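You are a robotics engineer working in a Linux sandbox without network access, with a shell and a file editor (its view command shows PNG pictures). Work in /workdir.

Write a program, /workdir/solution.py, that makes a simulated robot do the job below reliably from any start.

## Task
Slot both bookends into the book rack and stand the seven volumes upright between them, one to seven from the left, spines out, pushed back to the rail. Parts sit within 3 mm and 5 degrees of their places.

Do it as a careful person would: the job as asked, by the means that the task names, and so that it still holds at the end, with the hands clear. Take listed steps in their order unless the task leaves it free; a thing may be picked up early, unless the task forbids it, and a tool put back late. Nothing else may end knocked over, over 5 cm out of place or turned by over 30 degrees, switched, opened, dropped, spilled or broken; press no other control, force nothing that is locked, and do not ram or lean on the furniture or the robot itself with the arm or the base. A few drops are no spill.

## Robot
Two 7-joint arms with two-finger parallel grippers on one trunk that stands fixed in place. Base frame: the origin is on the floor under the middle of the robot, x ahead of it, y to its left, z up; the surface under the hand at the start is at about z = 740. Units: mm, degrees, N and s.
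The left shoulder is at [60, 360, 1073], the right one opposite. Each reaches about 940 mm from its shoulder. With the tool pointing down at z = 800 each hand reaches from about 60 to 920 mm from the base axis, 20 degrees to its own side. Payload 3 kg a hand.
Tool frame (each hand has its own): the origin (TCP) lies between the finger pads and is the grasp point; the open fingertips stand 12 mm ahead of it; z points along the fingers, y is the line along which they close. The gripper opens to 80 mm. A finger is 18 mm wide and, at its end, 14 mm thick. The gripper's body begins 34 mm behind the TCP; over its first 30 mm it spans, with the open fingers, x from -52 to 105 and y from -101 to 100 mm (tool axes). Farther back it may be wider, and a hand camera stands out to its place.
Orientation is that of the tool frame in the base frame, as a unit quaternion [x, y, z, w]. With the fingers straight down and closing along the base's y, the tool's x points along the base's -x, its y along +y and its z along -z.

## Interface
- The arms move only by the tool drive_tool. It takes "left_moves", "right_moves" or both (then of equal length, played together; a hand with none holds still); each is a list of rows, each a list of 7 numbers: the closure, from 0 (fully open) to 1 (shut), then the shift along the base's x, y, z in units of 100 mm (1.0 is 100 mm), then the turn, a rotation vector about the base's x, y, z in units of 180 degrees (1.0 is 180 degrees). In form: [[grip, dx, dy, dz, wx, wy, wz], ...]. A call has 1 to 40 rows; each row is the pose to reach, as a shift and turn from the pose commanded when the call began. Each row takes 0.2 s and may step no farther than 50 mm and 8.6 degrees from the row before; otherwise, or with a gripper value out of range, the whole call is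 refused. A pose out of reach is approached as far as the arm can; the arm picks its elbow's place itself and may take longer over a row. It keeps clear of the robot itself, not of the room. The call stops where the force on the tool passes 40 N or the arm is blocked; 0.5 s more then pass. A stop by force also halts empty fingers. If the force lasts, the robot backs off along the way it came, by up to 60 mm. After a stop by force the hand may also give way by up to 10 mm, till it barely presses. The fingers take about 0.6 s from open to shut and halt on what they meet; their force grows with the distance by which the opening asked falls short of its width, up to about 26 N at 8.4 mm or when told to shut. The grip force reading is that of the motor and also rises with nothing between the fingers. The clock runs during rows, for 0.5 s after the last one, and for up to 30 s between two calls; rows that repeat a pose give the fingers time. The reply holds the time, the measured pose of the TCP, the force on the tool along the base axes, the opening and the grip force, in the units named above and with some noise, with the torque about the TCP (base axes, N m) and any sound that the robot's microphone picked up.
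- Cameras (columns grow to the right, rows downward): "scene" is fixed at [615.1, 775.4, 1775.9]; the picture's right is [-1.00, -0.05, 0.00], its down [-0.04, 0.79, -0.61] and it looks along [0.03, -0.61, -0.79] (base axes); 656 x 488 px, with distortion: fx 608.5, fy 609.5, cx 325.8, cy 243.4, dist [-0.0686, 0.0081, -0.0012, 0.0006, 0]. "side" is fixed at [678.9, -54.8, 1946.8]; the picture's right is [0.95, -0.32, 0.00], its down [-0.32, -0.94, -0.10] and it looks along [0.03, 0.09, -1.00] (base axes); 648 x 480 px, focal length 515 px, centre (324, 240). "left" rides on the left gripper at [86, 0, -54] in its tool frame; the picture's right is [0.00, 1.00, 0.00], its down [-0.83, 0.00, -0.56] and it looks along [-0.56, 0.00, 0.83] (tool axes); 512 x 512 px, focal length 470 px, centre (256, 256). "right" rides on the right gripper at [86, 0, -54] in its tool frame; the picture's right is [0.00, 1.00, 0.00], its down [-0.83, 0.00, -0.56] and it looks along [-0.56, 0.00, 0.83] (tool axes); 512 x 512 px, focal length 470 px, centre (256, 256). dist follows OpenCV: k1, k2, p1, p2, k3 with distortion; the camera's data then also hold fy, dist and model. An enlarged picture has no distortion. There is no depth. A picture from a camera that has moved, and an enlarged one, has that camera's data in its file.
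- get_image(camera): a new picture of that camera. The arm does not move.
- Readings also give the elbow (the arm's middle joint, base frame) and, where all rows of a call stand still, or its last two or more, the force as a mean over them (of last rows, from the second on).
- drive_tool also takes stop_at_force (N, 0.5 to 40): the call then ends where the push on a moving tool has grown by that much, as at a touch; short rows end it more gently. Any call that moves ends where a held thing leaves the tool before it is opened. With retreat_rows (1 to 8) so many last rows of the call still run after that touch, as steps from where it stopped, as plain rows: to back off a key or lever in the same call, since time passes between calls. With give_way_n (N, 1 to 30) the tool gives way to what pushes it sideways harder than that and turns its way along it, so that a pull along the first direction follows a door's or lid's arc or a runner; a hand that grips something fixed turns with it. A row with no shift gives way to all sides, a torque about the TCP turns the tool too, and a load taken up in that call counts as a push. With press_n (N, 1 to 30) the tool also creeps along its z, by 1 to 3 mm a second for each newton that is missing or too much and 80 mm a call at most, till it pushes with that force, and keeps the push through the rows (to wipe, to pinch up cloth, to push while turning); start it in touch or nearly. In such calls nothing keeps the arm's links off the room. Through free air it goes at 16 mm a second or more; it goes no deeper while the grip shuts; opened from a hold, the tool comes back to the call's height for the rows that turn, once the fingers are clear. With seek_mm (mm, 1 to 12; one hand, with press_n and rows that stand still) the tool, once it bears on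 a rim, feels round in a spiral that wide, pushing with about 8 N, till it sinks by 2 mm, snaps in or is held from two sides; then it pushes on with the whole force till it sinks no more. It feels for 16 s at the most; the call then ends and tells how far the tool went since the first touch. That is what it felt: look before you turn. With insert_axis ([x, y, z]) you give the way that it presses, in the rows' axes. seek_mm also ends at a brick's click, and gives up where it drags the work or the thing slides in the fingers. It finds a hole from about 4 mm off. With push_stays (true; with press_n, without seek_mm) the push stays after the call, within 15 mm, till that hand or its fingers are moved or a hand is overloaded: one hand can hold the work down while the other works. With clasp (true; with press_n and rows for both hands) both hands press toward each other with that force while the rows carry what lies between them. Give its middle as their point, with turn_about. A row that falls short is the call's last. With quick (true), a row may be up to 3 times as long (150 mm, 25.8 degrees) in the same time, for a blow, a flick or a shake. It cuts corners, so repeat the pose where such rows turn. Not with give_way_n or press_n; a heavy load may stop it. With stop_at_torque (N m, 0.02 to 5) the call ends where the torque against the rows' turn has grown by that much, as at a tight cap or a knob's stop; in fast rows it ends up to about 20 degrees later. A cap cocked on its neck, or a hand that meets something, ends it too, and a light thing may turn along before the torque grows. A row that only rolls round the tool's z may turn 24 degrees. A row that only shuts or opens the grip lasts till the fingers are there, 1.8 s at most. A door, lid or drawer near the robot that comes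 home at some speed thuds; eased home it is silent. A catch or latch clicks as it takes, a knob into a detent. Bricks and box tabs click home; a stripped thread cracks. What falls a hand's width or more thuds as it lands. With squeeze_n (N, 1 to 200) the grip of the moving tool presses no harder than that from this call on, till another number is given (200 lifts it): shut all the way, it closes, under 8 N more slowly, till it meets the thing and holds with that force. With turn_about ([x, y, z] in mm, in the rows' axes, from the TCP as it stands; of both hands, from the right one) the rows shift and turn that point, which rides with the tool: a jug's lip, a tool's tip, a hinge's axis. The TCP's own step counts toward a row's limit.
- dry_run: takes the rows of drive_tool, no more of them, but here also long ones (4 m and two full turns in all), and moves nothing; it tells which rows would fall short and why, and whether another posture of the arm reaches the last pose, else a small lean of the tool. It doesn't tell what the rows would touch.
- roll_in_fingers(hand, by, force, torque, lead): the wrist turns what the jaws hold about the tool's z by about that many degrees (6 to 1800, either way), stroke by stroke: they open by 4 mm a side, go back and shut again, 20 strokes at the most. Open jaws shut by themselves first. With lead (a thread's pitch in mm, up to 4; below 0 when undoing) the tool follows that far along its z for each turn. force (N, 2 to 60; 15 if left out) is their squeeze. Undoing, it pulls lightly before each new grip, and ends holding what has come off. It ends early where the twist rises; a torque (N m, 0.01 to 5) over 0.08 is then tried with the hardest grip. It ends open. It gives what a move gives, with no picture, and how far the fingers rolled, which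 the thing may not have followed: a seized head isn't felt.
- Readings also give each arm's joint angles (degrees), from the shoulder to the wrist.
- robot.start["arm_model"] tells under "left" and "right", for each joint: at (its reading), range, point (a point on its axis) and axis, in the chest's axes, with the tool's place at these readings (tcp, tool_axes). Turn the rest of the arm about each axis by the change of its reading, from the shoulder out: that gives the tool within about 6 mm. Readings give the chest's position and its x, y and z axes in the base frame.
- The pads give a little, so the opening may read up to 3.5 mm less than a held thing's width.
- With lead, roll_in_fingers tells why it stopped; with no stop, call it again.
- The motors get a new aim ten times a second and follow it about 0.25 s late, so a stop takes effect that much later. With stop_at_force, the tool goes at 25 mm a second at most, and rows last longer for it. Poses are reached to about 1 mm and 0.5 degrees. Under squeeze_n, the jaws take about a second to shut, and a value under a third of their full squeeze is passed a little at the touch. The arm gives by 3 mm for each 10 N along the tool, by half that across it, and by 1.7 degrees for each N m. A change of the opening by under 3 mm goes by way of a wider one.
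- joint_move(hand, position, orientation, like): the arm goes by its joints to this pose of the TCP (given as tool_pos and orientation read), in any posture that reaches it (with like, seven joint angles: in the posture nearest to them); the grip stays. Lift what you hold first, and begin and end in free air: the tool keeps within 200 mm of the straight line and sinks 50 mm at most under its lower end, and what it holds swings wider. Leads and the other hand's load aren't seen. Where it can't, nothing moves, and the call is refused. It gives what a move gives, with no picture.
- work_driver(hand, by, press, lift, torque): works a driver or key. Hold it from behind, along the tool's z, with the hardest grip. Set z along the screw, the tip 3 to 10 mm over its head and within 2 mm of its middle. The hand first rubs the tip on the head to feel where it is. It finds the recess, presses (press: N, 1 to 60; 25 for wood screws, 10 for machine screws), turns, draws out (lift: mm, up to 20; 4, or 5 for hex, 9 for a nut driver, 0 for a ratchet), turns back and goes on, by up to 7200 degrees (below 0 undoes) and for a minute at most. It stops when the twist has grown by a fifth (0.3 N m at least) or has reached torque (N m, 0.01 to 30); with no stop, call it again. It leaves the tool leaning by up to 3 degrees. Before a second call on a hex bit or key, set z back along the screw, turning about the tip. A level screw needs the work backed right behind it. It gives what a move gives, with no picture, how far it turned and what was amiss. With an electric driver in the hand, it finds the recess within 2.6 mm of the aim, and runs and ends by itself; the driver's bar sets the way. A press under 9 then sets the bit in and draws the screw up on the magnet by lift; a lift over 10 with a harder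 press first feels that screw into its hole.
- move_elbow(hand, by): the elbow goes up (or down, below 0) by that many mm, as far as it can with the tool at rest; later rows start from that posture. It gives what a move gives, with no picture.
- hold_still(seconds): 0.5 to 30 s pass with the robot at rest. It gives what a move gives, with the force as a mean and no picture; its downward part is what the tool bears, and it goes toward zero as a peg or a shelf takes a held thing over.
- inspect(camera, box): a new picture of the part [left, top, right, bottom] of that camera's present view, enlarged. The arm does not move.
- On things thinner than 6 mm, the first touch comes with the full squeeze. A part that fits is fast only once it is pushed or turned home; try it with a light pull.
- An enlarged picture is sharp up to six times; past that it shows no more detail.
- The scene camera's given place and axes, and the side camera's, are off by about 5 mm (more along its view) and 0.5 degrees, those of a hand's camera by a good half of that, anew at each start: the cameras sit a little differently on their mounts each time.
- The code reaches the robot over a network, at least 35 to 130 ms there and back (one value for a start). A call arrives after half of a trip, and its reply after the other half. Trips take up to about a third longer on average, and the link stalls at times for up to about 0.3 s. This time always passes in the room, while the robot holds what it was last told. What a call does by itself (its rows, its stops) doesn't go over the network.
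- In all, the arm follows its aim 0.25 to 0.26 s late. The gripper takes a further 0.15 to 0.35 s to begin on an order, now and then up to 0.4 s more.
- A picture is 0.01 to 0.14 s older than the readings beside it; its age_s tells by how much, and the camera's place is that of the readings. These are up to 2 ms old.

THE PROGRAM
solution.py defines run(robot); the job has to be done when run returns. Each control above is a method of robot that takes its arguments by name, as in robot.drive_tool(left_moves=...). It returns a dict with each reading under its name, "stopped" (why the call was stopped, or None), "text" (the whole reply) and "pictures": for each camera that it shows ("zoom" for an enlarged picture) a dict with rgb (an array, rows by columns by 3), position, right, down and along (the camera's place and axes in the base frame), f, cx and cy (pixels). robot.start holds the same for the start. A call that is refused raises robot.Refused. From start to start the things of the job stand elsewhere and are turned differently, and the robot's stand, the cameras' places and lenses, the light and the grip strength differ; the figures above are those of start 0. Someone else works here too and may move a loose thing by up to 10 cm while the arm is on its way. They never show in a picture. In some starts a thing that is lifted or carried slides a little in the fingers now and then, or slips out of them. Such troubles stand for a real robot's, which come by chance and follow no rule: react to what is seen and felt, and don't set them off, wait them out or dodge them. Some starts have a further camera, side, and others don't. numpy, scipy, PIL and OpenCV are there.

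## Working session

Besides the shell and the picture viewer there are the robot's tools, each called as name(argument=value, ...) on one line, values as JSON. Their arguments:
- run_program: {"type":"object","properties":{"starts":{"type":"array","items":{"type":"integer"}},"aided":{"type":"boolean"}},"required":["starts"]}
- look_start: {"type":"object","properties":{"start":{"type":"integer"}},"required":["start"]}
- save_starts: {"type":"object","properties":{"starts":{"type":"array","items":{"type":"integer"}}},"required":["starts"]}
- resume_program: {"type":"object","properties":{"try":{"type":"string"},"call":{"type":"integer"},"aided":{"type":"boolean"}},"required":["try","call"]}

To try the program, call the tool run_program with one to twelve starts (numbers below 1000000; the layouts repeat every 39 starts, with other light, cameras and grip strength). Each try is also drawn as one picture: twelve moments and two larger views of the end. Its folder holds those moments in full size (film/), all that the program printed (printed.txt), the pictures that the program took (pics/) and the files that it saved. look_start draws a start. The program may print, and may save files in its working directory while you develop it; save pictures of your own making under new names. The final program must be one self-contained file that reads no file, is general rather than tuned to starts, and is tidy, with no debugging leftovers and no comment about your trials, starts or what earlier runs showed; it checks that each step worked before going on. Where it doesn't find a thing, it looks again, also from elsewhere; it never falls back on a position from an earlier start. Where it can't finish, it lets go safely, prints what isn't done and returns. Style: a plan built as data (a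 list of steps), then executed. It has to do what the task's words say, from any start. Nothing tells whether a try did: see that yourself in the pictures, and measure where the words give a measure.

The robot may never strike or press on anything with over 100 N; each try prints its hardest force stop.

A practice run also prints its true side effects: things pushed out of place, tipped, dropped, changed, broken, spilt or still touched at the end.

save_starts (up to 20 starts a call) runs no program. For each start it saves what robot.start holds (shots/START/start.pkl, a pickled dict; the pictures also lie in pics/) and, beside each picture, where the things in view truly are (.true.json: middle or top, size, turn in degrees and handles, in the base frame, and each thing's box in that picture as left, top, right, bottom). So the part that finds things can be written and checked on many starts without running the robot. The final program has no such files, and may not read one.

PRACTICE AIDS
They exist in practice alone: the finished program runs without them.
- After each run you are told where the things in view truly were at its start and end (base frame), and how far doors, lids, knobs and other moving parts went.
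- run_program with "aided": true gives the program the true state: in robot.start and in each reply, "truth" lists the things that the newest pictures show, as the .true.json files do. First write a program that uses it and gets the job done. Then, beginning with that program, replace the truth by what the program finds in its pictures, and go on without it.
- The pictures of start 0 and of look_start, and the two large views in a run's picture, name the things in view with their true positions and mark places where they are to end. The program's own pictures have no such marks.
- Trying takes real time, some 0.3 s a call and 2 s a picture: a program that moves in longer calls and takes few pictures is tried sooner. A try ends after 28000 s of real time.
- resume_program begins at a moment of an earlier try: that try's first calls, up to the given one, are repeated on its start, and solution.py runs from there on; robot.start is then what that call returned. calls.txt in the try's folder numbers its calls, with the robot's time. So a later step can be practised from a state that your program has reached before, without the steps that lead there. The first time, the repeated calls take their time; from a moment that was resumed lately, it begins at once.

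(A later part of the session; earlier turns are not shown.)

run_program(starts=[26,1,2,9,3,7], aided=true)

```text
start 26: the program ran to its end; ended at 437 s after 222 calls; force stops 0; side effects: set volume is still touched; picture: runs/016_start26/film.png
truly, at the start (base frame, mm): book rack middle [697.0, -42.0, 774.0], turned -91.0 degrees; slot-in bookend middle [654.0, 330.0, 830.0], turned -81.0 degrees; teal volume middle [662.0, 279.0, 800.0], turned -81.0 degrees; orange volume middle [670.0, 231.0, 800.0], turned -81.0 degrees; purple volume middle [677.0, 183.0, 800.0], turned -81.0 degrees; yellow volume middle [607.0, -216.0, 800.0], turned -80.0 degrees; blue volume middle [616.0, -264.0, 800.0], turned -80.0 degrees; red volume middle [625.0, -312.0, 800.0], turned -80.0 degrees; green volume middle [634.0, -361.0, 800.0], turned -80.0 degrees; slot-in bookend middle [643.0, -411.0, 830.0], turned -80.0 degrees; small book holder middle [666.0, 255.0, 755.0], turned -81.0 degrees; long book holder middle [625.0, -312.0, 755.0], turned -80.0 degrees; book card middle [800.0, -305.0, 740.0]
truly, at the end (base frame, mm): book rack middle [697.0, -42.0, 774.0], turned -91.0 degrees; slot-in bookend middle [698.0, 42.0, 830.0], turned -91.0 degrees; teal volume middle [662.0, 279.0, 800.0], turned -81.0 degrees; orange volume middle [400.0, 430.0, 1058.0], turned -90.0 degrees; purple volume middle [677.0, 183.0, 800.0], turned -81.0 degrees; yellow volume middle [607.0, -216.0, 800.0], turned -80.0 degrees; blue volume middle [616.0, -264.0, 800.0], turned -80.0 degrees; red volume middle [699.0, 28.0, 843.0], turned -91.0 degrees; green volume middle [634.0, -361.0, 800.0], turned -80.0 degrees; slot-in bookend middle [695.0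, -127.0, 830.0], turned -91.0 degrees
truly, parts that move: workbook cover turns from 0 (shut) to 175 (open) degrees: -0 at the start, -0 to -0 on the way, -0 at the end
stand volume 2: volume 2 is not seen in the left hand
stand volume 2: volumes [5, 7] are not to be seen
stand volume 2: volumes [5, 7] are not to be seen
Not done: stand volume 2, stand volume 3, stand volume 4, stand volume 5, stand volume 6, stand volume 7, set the left bookend upright, set the right bookend upright, check the row, take the hands away

start 1: the program ran to its end; ended at 533 s after 260 calls; force stops 0; side effects: set volume is still touched; picture: runs/016_start1/film.png
truly, at the start (base frame, mm): book rack middle [805.0, 46.0, 774.0], turned 123.0 degrees; slot-in bookend middle [703.0, 384.0, 830.0], turned -85.0 degrees; teal volume middle [707.0, 333.0, 800.0], turned -85.0 degrees; orange volume middle [712.0, 284.0, 800.0], turned -85.0 degrees; purple volume middle [716.0, 236.0, 800.0], turned -85.0 degrees; yellow volume middle [650.0, -155.0, 800.0], turned -101.0 degrees; blue volume middle [640.0, -203.0, 800.0], turned -101.0 degrees; red volume middle [631.0, -251.0, 800.0], turned -101.0 degrees; green volume middle [621.0, -299.0, 800.0], turned -101.0 degrees; slot-in bookend middle [611.0, -349.0, 830.0], turned -101.0 degrees; long book holder middle [631.0, -251.0, 755.0], turned -101.0 degrees; book card middle [800.0, -255.0, 740.0]; small book holder middle [709.0, 309.0, 755.0], turned -85.0 degrees; ink pad middle [830.0, -400.0, 748.0], turned -90.0 degrees; book card middle [910.0, -245.0, 740.0]; rubber stamp middle [800.0, -500.0, 779.0], turned -82.0 degrees
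truly, at the end (base frame, mm): book rack middle [710.0, 42.0, 774.0], turned -85.0 degrees; slot-in bookend middle [702.0, 126.0, 830.0], turned -85.0 degrees; teal volume middle [707.0, 333.0, 800.0], turned -85.0 degrees; orange volume middle [399.0, 429.0, 1060.0], turned -90.0 degrees; purple volume middle [716.0, 236.0, 800.0], turned -85.0 degrees; yellow volume middle [650.0, -155.0, 800.0], turned -101.0 degrees; blue volume middle [640.0, -203.0, 800.0], turned -101.0 degrees; red volume middle [704.0, 112.0, 843.0], turned -85.0 degrees; green volume middle [621.0, -299.0, 800.0], turned -101.0 degrees; slot-in bookend middle [717.0, -42.0, 830.0], turned -85.0 degrees
truly, parts that move: essay book cover turns from 0 (shut) to 175 (open) degrees: -0 at the start, -0 to -0 on the way, -0 at the end; open book front half turns from 0 (shut) to 190 (open) degrees: 200.8 at the start, 200.8 to 200.8 on the way, 200.8 at the end; open book front binding turns from -3 (shut) to 46 (open) degrees: 40.6 at the start, 40.6 to 40.6 on the way, 40.6 at the end; workbook cover turns from 0 (shut) to 175 (open) degrees: -0 at the start, -0 to -0 on the way, -0 at the end; open book back binding turns from -3 (shut) to 46 (open) degrees: 40.6 at the start, 40.6 to 40.6 on the way, 40.6 at the end; psychology book cover turns from 0 (shut) to 175 (open) degrees: -0 at the start, -0 to -0 on the way, -0 at the end; bookkeeping textbook cover turns from 0 (shut) to 175 (open) degrees: -0 at the start, -0 to -0 on the way, -0 at the end; teal textbook cover turns from 0 (shut) to 175 (open) degrees: -0 at the start, -0 to -0 on the way, -0 at the end
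stand volume 2: volume 2 is not seen in the left hand
stand volume 2: volumes [5, 7] are not to be seen
stand volume 2: volumes [5, 7] are not to be seen
Not done: stand volume 2, stand volume 3, stand volume 4, stand volume 5, stand volume 6, stand volume 7, set the left bookend upright, set the right bookend upright, check the row, take the hands away

start 2: the program ran to its end; ended at 578 s after 254 calls; force stops 0; side effects: set volume is still touched; picture: runs/016_start2/film.png
truly, at the start (base frame, mm): book rack middle [781.0, -63.0, 774.0], turned 118.0 degrees; slot-in bookend middle [575.0, 283.0, 830.0], turned -87.0 degrees; teal volume middle [578.0, 232.0, 800.0], turned -87.0 degrees; orange volume middle [580.0, 183.0, 800.0], turned -87.0 degrees; purple volume middle [583.0, 134.0, 800.0], turned -87.0 degrees; yellow volume middle [527.0, -178.0, 800.0], turned -81.0 degrees; blue volume middle [535.0, -227.0, 800.0], turned -81.0 degrees; red volume middle [543.0, -275.0, 800.0], turned -81.0 degrees; green volume middle [551.0, -323.0, 800.0], turned -81.0 degrees; slot-in bookend middle [559.0, -374.0, 830.0], turned -81.0 degrees; long book holder middle [543.0, -275.0, 755.0], turned -81.0 degrees; small book holder middle [579.0, 208.0, 755.0], turned -87.0 degrees; book card middle [750.0, -355.0, 740.0]
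truly, at the end (base frame, mm): book rack middle [700.0, -35.0, 774.0], turned -90.0 degrees; slot-in bookend middle [700.0, 50.0, 830.0], turned -90.0 degrees; teal volume middle [578.0, 232.0, 800.0], turned -87.0 degrees; orange volume middle [701.0, 15.0, 843.0], turned -90.0 degrees; purple volume middle [583.0, 134.0, 800.0], turned -87.0 degrees; yellow volume middle [401.0, -429.0, 1057.0], turned -90.0 degrees; blue volume middle [535.0, -227.0, 800.0], turned -81.0 degrees; red volume middle [702.0, 36.0, 843.0], turned -90.0 degrees; green volume middle [551.0, -323.0, 800.0], turned -81.0 degrees; slot-in bookend middle [699.0, -119.0, 830.0], turned -90.0 degrees; long book holder middle [543.0, -275.0, 755.0], turned -81.0 degrees
truly, parts that move: essay book cover turns from 0 (shut) to 175 (open) degrees: -0 at the start, -0 to -0 on the way, -0 at the end; psychology book cover turns from 0 (shut) to 175 (open) degrees: -0 at the start, -0 to -0 on the way, -0 at the end; open book front half turns from 0 (shut) to 190 (open) degrees: 200.8 at the start, 200.8 to 200.8 on the way, 200.8 at the end; open book front binding turns from -3 (shut) to 46 (open) degrees: 40.6 at the start, 40.6 to 40.6 on the way, 40.6 at the end; open book back binding turns from -3 (shut) to 46 (open) degrees: 40.6 at the start, 40.6 to 40.6 on the way, 40.6 at the end; workbook cover turns from 0 (shut) to 175 (open) degrees: -0 at the start, -0 to -0 on the way, -0 at the end; bookkeeping textbook cover turns from 0 (shut) to 175 (open) degrees: -0 at the start, -0 to -0 on the way, -0 at the end; dictionary cover turns from 0 (shut) to 175 (open) degrees: -0 at the start, -0 to -0 on the way, -0 at the end
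stand volume 3: volume 3 is not seen in the right hand
stand volume 3: volumes [4, 6] are not to be seen
stand volume 3: volumes [4, 6] are not to be seen
Not done: stand volume 3, stand volume 4, stand volume 5, stand volume 6, stand volume 7, set the left bookend upright, set the right bookend upright, check the row, take the hands away

start 9: the program ran to its end; ended at 518 s after 271 calls; force stops 0; side effects: set volume is still touched; picture: runs/016_start9/film.png
truly, at the start (base frame, mm): book rack middle [616.0, 15.0, 774.0], turned 135.0 degrees; slot-in bookend middle [545.0, 380.0, 830.0], turned -89.0 degrees; teal volume middle [546.0, 329.0, 800.0], turned -89.0 degrees; orange volume middle [547.0, 280.0, 800.0], turned -89.0 degrees; purple volume middle [548.0, 231.0, 800.0], turned -89.0 degrees; yellow volume middle [502.0, -185.0, 800.0], turned -82.0 degrees; blue volume middle [508.0, -233.0, 800.0], turned -82.0 degrees; red volume middle [515.0, -282.0, 800.0], turned -82.0 degrees; green volume middle [521.0, -331.0, 800.0], turned -82.0 degrees; slot-in bookend middle [528.0, -381.0, 830.0], turned -82.0 degrees; long book holder middle [515.0, -282.0, 755.0], turned -82.0 degrees; small book holder middle [546.0, 304.0, 755.0], turned -89.0 degrees; book card middle [700.0, -255.0, 740.0]; ink pad middle [730.0, -400.0, 748.0], turned -90.0 degrees; book card middle [810.0, -245.0, 740.0]; rubber stamp middle [700.0, -500.0, 779.0], turned -82.0 degrees
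truly, at the end (base frame, mm): book rack middle [621.0, 16.0, 774.0], turned -90.0 degrees; slot-in bookend middle [621.0, 101.0, 830.0], turned -90.0 degrees; teal volume middle [546.0, 329.0, 800.0], turned -89.0 degrees; orange volume middle [398.0, 430.0, 1058.0], turned -90.0 degrees; purple volume middle [548.0, 231.0, 800.0], turned -89.0 degrees; yellow volume middle [502.0, -185.0, 800.0], turned -82.0 degrees; blue volume middle [508.0, -233.0, 800.0], turned -82.0 degrees; red volume middle [622.0, 87.0, 843.0], turned -90.0 degrees; green volume middle [521.0, -331.0, 800.0], turned -82.0 degrees; slot-in bookend middle [621.0, -68.0, 830.0], turned -90.0 degrees; small book holder middle [546.0, 304.0, 755.0], turned -89.0 degrees
truly, parts that move: open book front half turns from 0 (shut) to 190 (open) degrees: 200.8 at the start, 200.8 to 200.8 on the way, 200.8 at the end; bookkeeping textbook cover turns from 0 (shut) to 175 (open) degrees: -0 at the start, -0 to -0 on the way, -0 at the end; psychology book cover turns from 0 (shut) to 175 (open) degrees: -0 at the start, -0 to -0 on the way, -0 at the end; essay book cover turns from 0 (shut) to 175 (open) degrees: -0 at the start, -0 to -0 on the way, -0 at the end; open book front binding turns from -3 (shut) to 46 (open) degrees: 40.6 at the start, 40.6 to 40.6 on the way, 40.6 at the end; workbook cover turns from 0 (shut) to 175 (open) degrees: -0 at the start, -0 to -0 on the way, -0 at the end
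stand volume 2: volume 2 is not seen in the left hand
stand volume 2: volumes [5, 7] are not to be seen
stand volume 2: volumes [5, 7] are not to be seen
Not done: stand volume 2, stand volume 3, stand volume 4, stand volume 5, stand volume 6, stand volume 7, set the left bookend upright, set the right bookend upright, check the row, take the hands away

start 3: the program ran to its end; ended at 481 s after 229 calls; force stops 0; side effects: set volume is still touched; picture: runs/016_start3/film.png
truly, at the start (base frame, mm): book rack middle [752.0, -52.0, 774.0], turned 79.0 degrees; slot-in bookend middle [524.0, 217.0, 830.0], turned -91.0 degrees; teal volume middle [523.0, 166.0, 800.0], turned -91.0 degrees; orange volume middle [521.0, 117.0, 800.0], turned -91.0 degrees; purple volume middle [520.0, 68.0, 800.0], turned -91.0 degrees; yellow volume middle [592.0, -282.0, 800.0], turned -103.0 degrees; blue volume middle [582.0, -330.0, 800.0], turned -103.0 degrees; red volume middle [571.0, -377.0, 800.0], turned -103.0 degrees; green volume middle [560.0, -425.0, 800.0], turned -103.0 degrees; slot-in bookend middle [549.0, -475.0, 830.0], turned -103.0 degrees; small book holder middle [522.0, 142.0, 755.0], turned -91.0 degrees; long book holder middle [571.0, -377.0, 755.0], turned -103.0 degrees; book card middle [750.0, -355.0, 740.0]
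truly, at the end (base frame, mm): book rack middle [701.0, -35.0, 774.0], turned -90.0 degrees; slot-in bookend middle [701.0, 49.0, 830.0], turned -90.0 degrees; teal volume middle [523.0, 166.0, 800.0], turned -91.0 degrees; orange volume middle [399.0, 430.0, 1056.0], turned -90.0 degrees; purple volume middle [520.0, 68.0, 800.0], turned -91.0 degrees; yellow volume middle [592.0, -282.0, 800.0], turned -103.0 degrees; blue volume middle [582.0, -330.0, 800.0], turned -103.0 degrees; red volume middle [701.0, 34.0, 843.0], turned -90.0 degrees; green volume middle [560.0, -425.0, 800.0], turned -103.0 degrees; slot-in bookend middle [700.0, -118.0, 830.0], turned -90.0 degrees
truly, parts that move: open book front half turns from 0 (shut) to 190 (open) degrees: 200.8 at the start, 200.8 to 200.8 on the way, 200.8 at the end; workbook cover turns from 0 (shut) to 175 (open) degrees: -0 at the start, -0 to -0 on the way, -0 at the end; open book front binding turns from -3 (shut) to 46 (open) degrees: 40.6 at the start, 40.6 to 40.6 on the way, 40.6 at the end; essay book cover turns from 0 (shut) to 175 (open) degrees: -0 at the start, -0 to -0 on the way, -0 at the end; psychology book cover turns from 0 (shut) to 175 (open) degrees: -0 at the start, -0 to -0 on the way, -0 at the end; bookkeeping textbook cover turns from 0 (shut) to 175 (open) degrees: -0 at the start, -0 to -0 on the way, -0 at the end; open book back binding turns from -3 (shut) to 46 (open) degrees: 40.6 at the start, 40.6 to 40.6 on the way, 40.6 at the end; dictionary cover turns from 0 (shut) to 175 (open) degrees: -0 at the start, -0 to -0 on the way, -0 at the end
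stand volume 2: volume 2 is not seen in the left hand
stand volume 2: volumes [5] are not to be seen
stand volume 2: volumes [5] are not to be seen
Not done: stand volume 2, stand volume 3, stand volume 4, stand volume 5, stand volume 6, stand volume 7, set the left bookend upright, set the right bookend upright, check the row, take the hands away

start 7: the program ran to its end; ended at 438 s after 224 calls; force stops 0; side effects: set volume is still touched; picture: runs/016_start7/film.png
truly, at the start (base frame, mm): book rack middle [757.0, 9.0, 774.0], turned -92.0 degrees; slot-in bookend middle [681.0, 329.0, 830.0], turned -87.0 degrees; teal volume middle [684.0, 279.0, 800.0], turned -87.0 degrees; orange volume middle [687.0, 230.0, 800.0], turned -87.0 degrees; purple volume middle [689.0, 181.0, 800.0], turned -87.0 degrees; yellow volume middle [592.0, -199.0, 800.0], turned -81.0 degrees; blue volume middle [600.0, -247.0, 800.0], turned -81.0 degrees; red volume middle [608.0, -295.0, 800.0], turned -81.0 degrees; green volume middle [616.0, -344.0, 800.0], turned -81.0 degrees; slot-in bookend middle [624.0, -394.0, 830.0], turned -81.0 degrees; small book holder middle [685.0, 254.0, 755.0], turned -87.0 degrees; long book holder middle [608.0, -295.0, 755.0], turned -81.0 degrees; book card middle [800.0, -305.0, 740.0]; ink pad middle [830.0, -450.0, 748.0], turned -90.0 degrees; rubber stamp middle [800.0, -550.0, 779.0], turned -82.0 degrees
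truly, at the end (base frame, mm): book rack middle [757.0, 9.0, 774.0], turned -92.0 degrees; slot-in bookend middle [759.0, 93.0, 830.0], turned -92.0 degrees; teal volume middle [684.0, 279.0, 800.0], turned -87.0 degrees; orange volume middle [400.0, 430.0, 1058.0], turned -90.0 degrees; purple volume middle [689.0, 181.0, 800.0], turned -87.0 degrees; yellow volume middle [592.0, -199.0, 800.0], turned -81.0 degrees; blue volume middle [600.0, -247.0, 800.0], turned -81.0 degrees; red volume middle [759.0, 78.0, 843.0], turned -91.0 degrees; green volume middle [616.0, -344.0, 800.0], turned -81.0 degrees; slot-in bookend middle [754.0, -75.0, 830.0], turned -92.0 degrees
truly, parts that move: open book front half turns from 0 (shut) to 190 (open) degrees: 200.8 at the start, 200.8 to 200.8 on the way, 200.8 at the end; workbook cover turns from 0 (shut) to 175 (open) degrees: -0 at the start, -0 to -0 on the way, -0 at the end; open book front binding turns from -3 (shut) to 46 (open) degrees: 40.6 at the start, 40.6 to 40.6 on the way, 40.6 at the end; essay book cover turns from 0 (shut) to 175 (open) degrees: -0 at the start, -0 to -0 on the way, -0 at the end; psychology book cover turns from 0 (shut) to 175 (open) degrees: -0 at the start, -0 to -0 on the way, -0 at the end; open book back binding turns from -3 (shut) to 46 (open) degrees: 40.6 at the start, 40.6 to 40.6 on the way, 40.6 at the end; geography book cover turns from 0 (shut) to 175 (open) degrees: -0 at the start, -0 to -0 on the way, -0 at the end
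stand volume 2: volume 2 is not seen in the left hand
stand volume 2: volumes [5, 7] are not to be seen
stand volume 2: volumes [5, 7] are not to be seen
Not done: stand volume 2, stand volume 3, stand volume 4, stand volume 5, stand volume 6, stand volume 7, set the left bookend upright, set the right bookend upright, check the row, take the hands away
```

```bash
cd /workdir; ls; ls src dev; wc -l src/*
```

```text
dev
pics
runs
shots
solution.py
src
start0
summ.py
summ.txt
dev:
build.py
cam.py
debug.py
exp_base.py
hist.py
lay.py
lib.py
mounts009.pkl
sheet.py
t_cal.py
t_close.py
t_clut.py
t_dbg.py
t_end.py
t_goal.py
t_plan.py
t_reach.py
t_slot.py
t_slot2.py
t_spot.py
t_tex.py
t_tex2.py
t_tip.py
truth.py
x1.py

src:
10_head.py
20_view.py
30_rack.py
40_parts.py
50_reach.py
60_arms.py
70_job.py
  108 src/10_head.py
  131 src/20_view.py
   94 src/30_rack.py
  184 src/40_parts.py
  223 src/50_reach.py
  126 src/60_arms.py
  432 src/70_job.py
 1298 total
```

```bash
cd /workdir; cat src/10_head* src/20_view* src/30_rack*
```

```text
"""Slots two bookends into a book rack and stands seven volumes between them.

The rack is first set down where both hands reach it. The volumes lie spine up, so
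one hand lifts each by the spine and passes it to the other, which stands it on the
rack a little proud of the row and then pushes it back to the rail.

Frames (mm, degrees). Rack: origin on the table under its middle, x to the right as
seen from its front, y toward the rail, z up. Volume and bookend: origin in the middle,
x through the thickness, y from spine to fore-edge, z from foot to top.
"""
import itertools

import cv2
import numpy as np
from scipy.ndimage import gaussian_filter1d, maximum_filter
from scipy.optimize import least_squares
from scipy.spatial import ConvexHull, KDTree
from scipy.spatial.transform import Rotation

HANDS = ("left", "right")
SIDE = {"left": 1, "right": -1}
OTHER = {"left": "right", "right": "left"}

TABLE = 740.0
RACK_HALF = (115.0, 68.0)
DECK, RAIL_TOP, RAIL_FACE = 28.0, 68.0, 54.0
SLOT_X, SLOT_HALF, SLOT_DEPTH = 82.5, (1.7, 50.6), 20.0
RACK_BEVEL, SLOT_BEVEL = 1.2, 2.2
HOLDER_FLOOR, HOLDER_PITCH = 8.0, 49.0
PLATE = np.array([2.0, 100.0, 165.0])
BOOK_DEPTH, BOOK_HEIGHT = 105.0, 150.0
THICKNESS = {1: 22.0, 2: 19.0, 3: 26.0, 4: 21.0, 5: 24.0, 6: 18.0, 7: 27.0}
COLOUR = {1: (165, 45, 45), 2: (215, 120, 45), 3: (210, 185, 45), 4: (55, 125, 70),
          5: (55, 145, 155), 6: (45, 85, 170), 7: (115, 75, 180)}


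class Trouble(Exception):
    """A step did not work and could not be put right."""


# ---------------------------------------------------------------- poses

def shift(x=0.0, y=0.0, z=0.0):
    pose = np.eye(4)
    pose[:3, 3] = x, y, z
    return pose


def turn(axis, degrees):
    pose = np.eye(4)
    pose[:3, :3] = Rotation.from_euler(axis, degrees, degrees=True).as_matrix()
    return pose


def twist(six):
    """The pose given by a shift and a rotation vector; or many of them."""
    six = np.array(six, float)
    pose = np.tile(np.eye(4), six.shape[:-1] + (1, 1))
    pose[..., :3, 3] = six[..., :3]
    pose[..., :3, :3] = Rotation.from_rotvec(six[..., 3:], degrees=True).as_matrix()
    return pose


def on_table(x, y, yaw, z=TABLE):
    return shift(x, y, z) @ turn("z", yaw)


def yaw_of(pose):
    return np.degrees(np.arctan2(pose[1, 0], pose[0, 0]))


def wrap(degrees):
    return (degrees + 180.0) % 360.0 - 180.0


def inverse(pose):
    return np.linalg.inv(pose)


def carry(pose, points):
    return np.asarray(points, float) @ pose[:3, :3].T + pose[:3, 3]


def difference(start, end):
    """Shift and rotation vector, in base axes, from one pose to another."""
    spin = Rotation.from_matrix(end[:3, :3] @ start[:3, :3].T).as_rotvec(degrees=True)
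    return np.concatenate([end[:3, 3] - start[:3, 3], spin])


def moved(pose, six):
    """The pose after a shift and a turn about its own origin, in base axes."""
    out = twist(six)
    out[:3, :3] = out[:3, :3] @ pose[:3, :3]
    out[:3, 3] += pose[:3, 3]
    return out


def apart(a, b):
    six = difference(a, b)
    return np.linalg.norm(six[:3]), np.linalg.norm(six[3:])


def box(pose, size, centre=(0, 0, 0)):
    return pose @ shift(*centre), np.asarray(size, float) / 2


DOWN = turn("y", 180)


# ---------------------------------------------------------------- pictures

class View:
    """One picture with its camera. `mount` corrects the camera's given pose."""

    def __init__(self, picture, camera, mount=None, blockers=()):
        self.camera = camera
        self.rgb = np.asarray(picture["rgb"], np.float32)
        axes = np.column_stack([picture["right"], picture["down"], picture["along"]])
        self.given = shift(*picture["position"])
        self.given[:3, :3] = Rotation.from_matrix(axes).as_matrix()
        self.focal = np.array([picture["f"], picture.get("fy", picture["f"])], float)
        self.centre = np.array([picture["cx"], picture["cy"]], float) - 0.5
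        self.dist = picture.get("dist")
        self.blockers = list(blockers)
        self.correct(np.zeros(6) if mount is None else mount)

    def correct(self, mount):
        self.pose = self.given @ twist(mount)
        self.eye = self.pose[:3, 3]

    def project(self, points):
        local = (points - self.eye) @ self.pose[:3, :3]
        flat = local[..., :2] / np.maximum(local[..., 2:], 1e-3)
        if self.dist is not None:
            k1, k2, p1, p2, k3 = self.dist
            x, y = flat[..., 0], flat[..., 1]
            r = np.minimum(x * x + y * y, 1.0)
            s = 1 + r * (k1 + r * (k2 + r * k3))
            flat = np.stack([x * s + 2 * p1 * x * y + p2 * (r + 2 * x * x),
                             y * s + 2 * p2 * x * y + p1 * (r + 2 * y * y)], -1)
        return flat * self.focal + self.centre

    def sample(self, pixels, image=None):
        pixels = np.clip(pixels, -9, 9999).astype(np.float32)
        return cv2.remap(self.rgb if image is None else image, pixels, None,
                         cv2.INTER_LINEAR, borderMode=cv2.BORDER_REPLICATE)

    def softened(self, blur, place):
        """The picture blurred by so many mm at that place's distance."""
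        return cv2.GaussianBlur(self.rgb, None, blur * self.focal[0] / np.linalg.norm(place - self.eye))

    def inside(self, pixels, margin=2):
        limit = np.array(self.rgb.shape[1::-1]) - 1 - margin
        return ((pixels > margin) & (pixels < limit)).all(-1)

    def hidden(self, points, boxes, beyond=False):
        """Whether the sight line to each point (or on past it) meets one of the boxes."""
        hit = np.zeros(points.shape[:-1], bool)
        for pose, half in boxes:
            eye = (self.eye - pose[:3, 3]) @ pose[:3, :3]
            ray = (points - self.eye) @ pose[:3, :3]
            ray = np.where(np.abs(ray) < 1e-9, 1e-9, ray)
            a, b = (-half - eye) / ray, (half - eye) / ray
            enter, leave = np.minimum(a, b).max(-1), np.maximum(a, b).min(-1)
            hit |= (enter < leave) & (leave > 0) & (beyond | (enter < 1))
        return hit

    def shows(self, points, boxes=(), margin=2):
        return (self.inside(self.project(points), margin)
                & ~self.hidden(points, self.blockers + list(boxes)))

    def plan(self, xs, ys, z):
        """The picture redrawn on a level grid, and which cells of it are in view."""
        grid = np.stack([*np.meshgrid(xs, ys, indexing="ij"), np.full((len(xs), len(ys)), z)], -1)
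        return self.sample(self.project(grid)), self.shows(grid)


def hand_boxes(tool, opening):
    boxes = [box(tool, (54, 204, 60), (0, 0, -64)), box(tool, (28, 34, 44), (-39, 0, -64))]
    for s in (1, -1):
        boxes.append(box(tool, (23, 19, 24), (0, s * (opening / 2 + 7.5), 2)))
        boxes.append(box(tool, (27, 29, 32), (0, s * (opening / 2 + 14), -24)))
    return boxes


def outline(view, pose, size, centre=(0, 0, 0), bevel=0.0, spacing=5.0):
    """Points on the outline of a box as the camera sees it, in the frame of `pose`,
    each with its edge's direction and the outward direction."""
    half, centre = np.asarray(size, float) / 2 - bevel, np.asarray(centre, float)
    eye = carry(inverse(pose), view.eye) - centre
    found = [np.zeros((0, 3, 3))]
    for k in range(3):
        i, j = (k + 1) % 3, (k + 2) % 3
        count = int((2 * half[k] - 3) // spacing)
        for si, sj in itertools.product((1, -1), repeat=2):
            if count < 1 or (si * eye[i] > half[i]) == (sj * eye[j] > half[j]):
                continue
            corner, along = np.zeros(3), np.eye(3)[k]
            corner[i], corner[j] = si * half[i], sj * half[j]
            out = np.cross(along, eye - corner)
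            out *= np.sign(out @ corner) / np.linalg.norm(out)
            steps = (np.arange(count) - (count - 1) / 2) * spacing
            points = centre + corner + bevel * out + steps[:, None] * along
            found.append(np.stack(np.broadcast_arrays(points, along, out), 1))
    return np.concatenate(found)


def find_edges(view, image, pose, marks, reach, least):
    """Looks across each outline point for the place where `image` falls off outward.
    Returns the points that have one, the pixel found and the direction of search."""
    if not len(marks):
        return np.zeros((0, 3)), np.zeros((0, 2)), np.zeros((0, 2))
    at, ahead, outside = (view.project(carry(pose, marks[:, 0] + step))
                          for step in (0, marks[:, 1], marks[:, 2]))
    along = (ahead - at) / np.maximum(np.linalg.norm(ahead - at, axis=1, keepdims=True), 1e-6)
    normal = along[:, ::-1] * (1, -1)
    normal *= np.sign(((outside - at) * normal).sum(1, keepdims=True))
    offsets = np.arange(-reach - 1, reach + 1.01, 0.5)
    line = at[:, None] + offsets[:, None] * normal[:, None]
    profile = np.mean([view.sample(line + k * along[:, None], image) for k in (-2, -1, 0, 1, 2)], 0)
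    fall = -2 * gaussian_filter1d(profile, 1.5, axis=1, order=1, mode="nearest")
    best = (fall * (1 - 0.5 * (offsets / (reach + 1)) ** 2))[:, 1:-1].argmax(1) + 1
    rows = np.arange(len(best))
    best = np.clip(best + np.argmax([fall[rows, best + k] for k in (-1, 0, 1)], 0) - 1, 1, len(offsets) - 2)
    a, b, c = (fall[rows, best + k] for k in (-1, 0, 1))
    place = offsets[best] + 0.25 * (a - c) / np.minimum(a - 2 * b + c, -1e-6)
    good = (b > least) & (b >= a) & (b >= c)
    return marks[good, 0], (at + place[:, None] * normal)[good], normal[good]


def edge_errors(view, pose, edges):
    points, pixels, normals = edges
    return ((view.project(carry(pose, points)) - pixels) * normals).sum(1)


def robust(errors, scale):
    """Errors reshaped so that their squares level off for outliers."""
    return np.sign(errors) * scale * np.sqrt(np.log1p((errors / scale) ** 2))


# ---------------------------------------------------------------- seeing the rack

RACK_PARTS = [((2 * RACK_HALF[0], 2 * RACK_HALF[1], DECK), (0, 0, DECK / 2)),
              ((2 * RACK_HALF[0], RACK_HALF[1] - RAIL_FACE, RAIL_TOP),
               (0, (RACK_HALF[1] + RAIL_FACE) / 2, RAIL_TOP / 2))]


def rack_boxes(rack, shrink=0.0):
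    return [box(rack, np.array(size) - 2 * shrink, centre) for size, centre in RACK_PARTS]


def rack_edges(view, rack, reach, others=()):
    """Edges found on the rack's outline and on the lips of its slots, and how many of
    each were looked for."""
    rim = np.concatenate([outline(view, rack, *part, bevel=RACK_BEVEL) for part in RACK_PARTS])
    rim = rim[rim[:, 0, 2] > 3]
    rim = rim[~view.hidden(carry(rack, rim[:, 0] + 1.5 * rim[:, 2]), rack_boxes(rack), beyond=True)]
    lips = []
    for s in (1, -1):
        inner, outer = SLOT_X - SLOT_HALF[0], SLOT_X + SLOT_HALF[0]
        for a, b in ((0, s * inner), (s * outer, s * RACK_HALF[0])):
            marks = outline(view, rack, (abs(b - a), 2 * SLOT_HALF[1] - 8, DECK),
                            ((a + b) / 2, 0, DECK / 2), SLOT_BEVEL)
            lips.append(marks[(np.abs(marks[:, 0, 0] - s * SLOT_X) < 4.5) & (marks[:, 1, 1] > 0.5)
                              & (marks[:, 0, 2] > DECK - 4)])
    lips = np.concatenate(lips)
    red, green, blue = np.moveaxis(view.rgb, 2, 0)
    found, counts = [], []
    for marks, image in ((rim, red - blue), (lips, green)):
        marks = marks[view.shows(carry(rack, marks[:, 0]), [*others, *rack_boxes(rack, 1.5)], 4)]
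        found.append(find_edges(view, image, rack, marks, reach, 2.5))
        counts.append(len(marks))
    return found, counts


def fit_rack(views, rack, reaches=(12, 6, 3), others=(), mounts=None):
    """Fits the rack's place to the pictures, and with `mounts` the hand cameras' poses too.
    Returns the pose and the shares of outline and of slot lips that were confirmed."""
    names = sorted({view.camera for view in views} & set(mounts or ()))
    spread = np.tile([2, 2, 2, 0.3, 0.3, 0.3], len(names))
    start = [rack[0, 3], rack[1, 3], yaw_of(rack)]
    x = np.concatenate([start, *[mounts[name] for name in names]])

    def errors(x):
        for k, name in enumerate(names):
            for view in views:
                if view.camera == name:
                    view.correct(x[3 + 6 * k:9 + 6 * k])
        return [np.concatenate([edge_errors(view, on_table(*x[:3]), edges[kind])
                                for view, (edges, _) in zip(views, seen)]) for kind in (0, 1)]

    for reach in reaches:
        seen = [rack_edges(view, on_table(*x[:3]), reach, others) for view in views]
        x = least_squares(lambda x: np.concatenate([robust(np.concatenate(errors(x)), reach / 6),
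                                                    x[3:] / spread, (x[:3] - start) * 0.02]), x).x
    asked = np.sum([counts for _, counts in seen], 0)
    shares = [(np.abs(e) < 1.5).sum() / max(n, 12) for e, n in zip(errors(x), asked)]
    for k, name in enumerate(names):
        mounts[name] = x[3 + 6 * k:9 + 6 * k]
    return on_table(*x[:3]), shares


def rack_guesses(view, count=3, cell=5.0):
    """The places, best first, where the picture has a rack-sized patch of light wood."""
    xs, ys = np.arange(150, 1200, cell), np.arange(-600, 600, cell)
    plan, shown = view.plan(xs, ys, TABLE + DECK + 8)
    hue, saturation, value = np.moveaxis(cv2.cvtColor(plan / 255, cv2.COLOR_RGB2HSV), 2, 0)
    wood = (np.abs(hue - 34) < 15) & (saturation > 0.2) & (saturation < 0.8) & shown
    if wood.sum() < 150:
        return []
    wood = wood * np.clip(value / np.percentile(value[wood], 75), 0, 1)
    evidence = ((wood - 0.3) * shown).astype(np.float32)
    u, v = np.meshgrid(*[np.arange(-32, 33) * cell] * 2, indexing="ij")
    yaws, scores = np.arange(0, 180, 6), []
    for yaw in np.radians(yaws):
        beyond = np.maximum(np.abs(u * np.cos(yaw) + v * np.sin(yaw)) - RACK_HALF[0],
                            np.abs(v * np.cos(yaw) - u * np.sin(yaw)) - RACK_HALF[1])
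        kernel = (beyond < 0) - 1.5 * ((beyond > 8) & (beyond < 28))
        scores.append(cv2.filter2D(evidence, -1, kernel, borderType=cv2.BORDER_CONSTANT))
    best, which = np.max(scores, 0), np.argmax(scores, 0)
    peaks = np.argwhere((best == maximum_filter(best, 21)) & (best > 250))
    peaks = sorted(peaks, key=lambda p: -best[tuple(p)])[:count]
    return [on_table(xs[i], ys[j], yaws[which[i, j]]) for i, j in peaks]


def spot_rack(view, others=()):
    """The rack's pose if the picture shows it beyond doubt, else None."""
    for guess in rack_guesses(view):
        fits = [fit_rack([view], guess @ turn("z", flip), (24, 12, 6, 3), others) for flip in (0, 180)]
        rack, (rim, lips) = max(fits, key=lambda fit: sum(fit[1]))
        if rim > 0.7 and lips > 0.5:
            return rack
    return None
```

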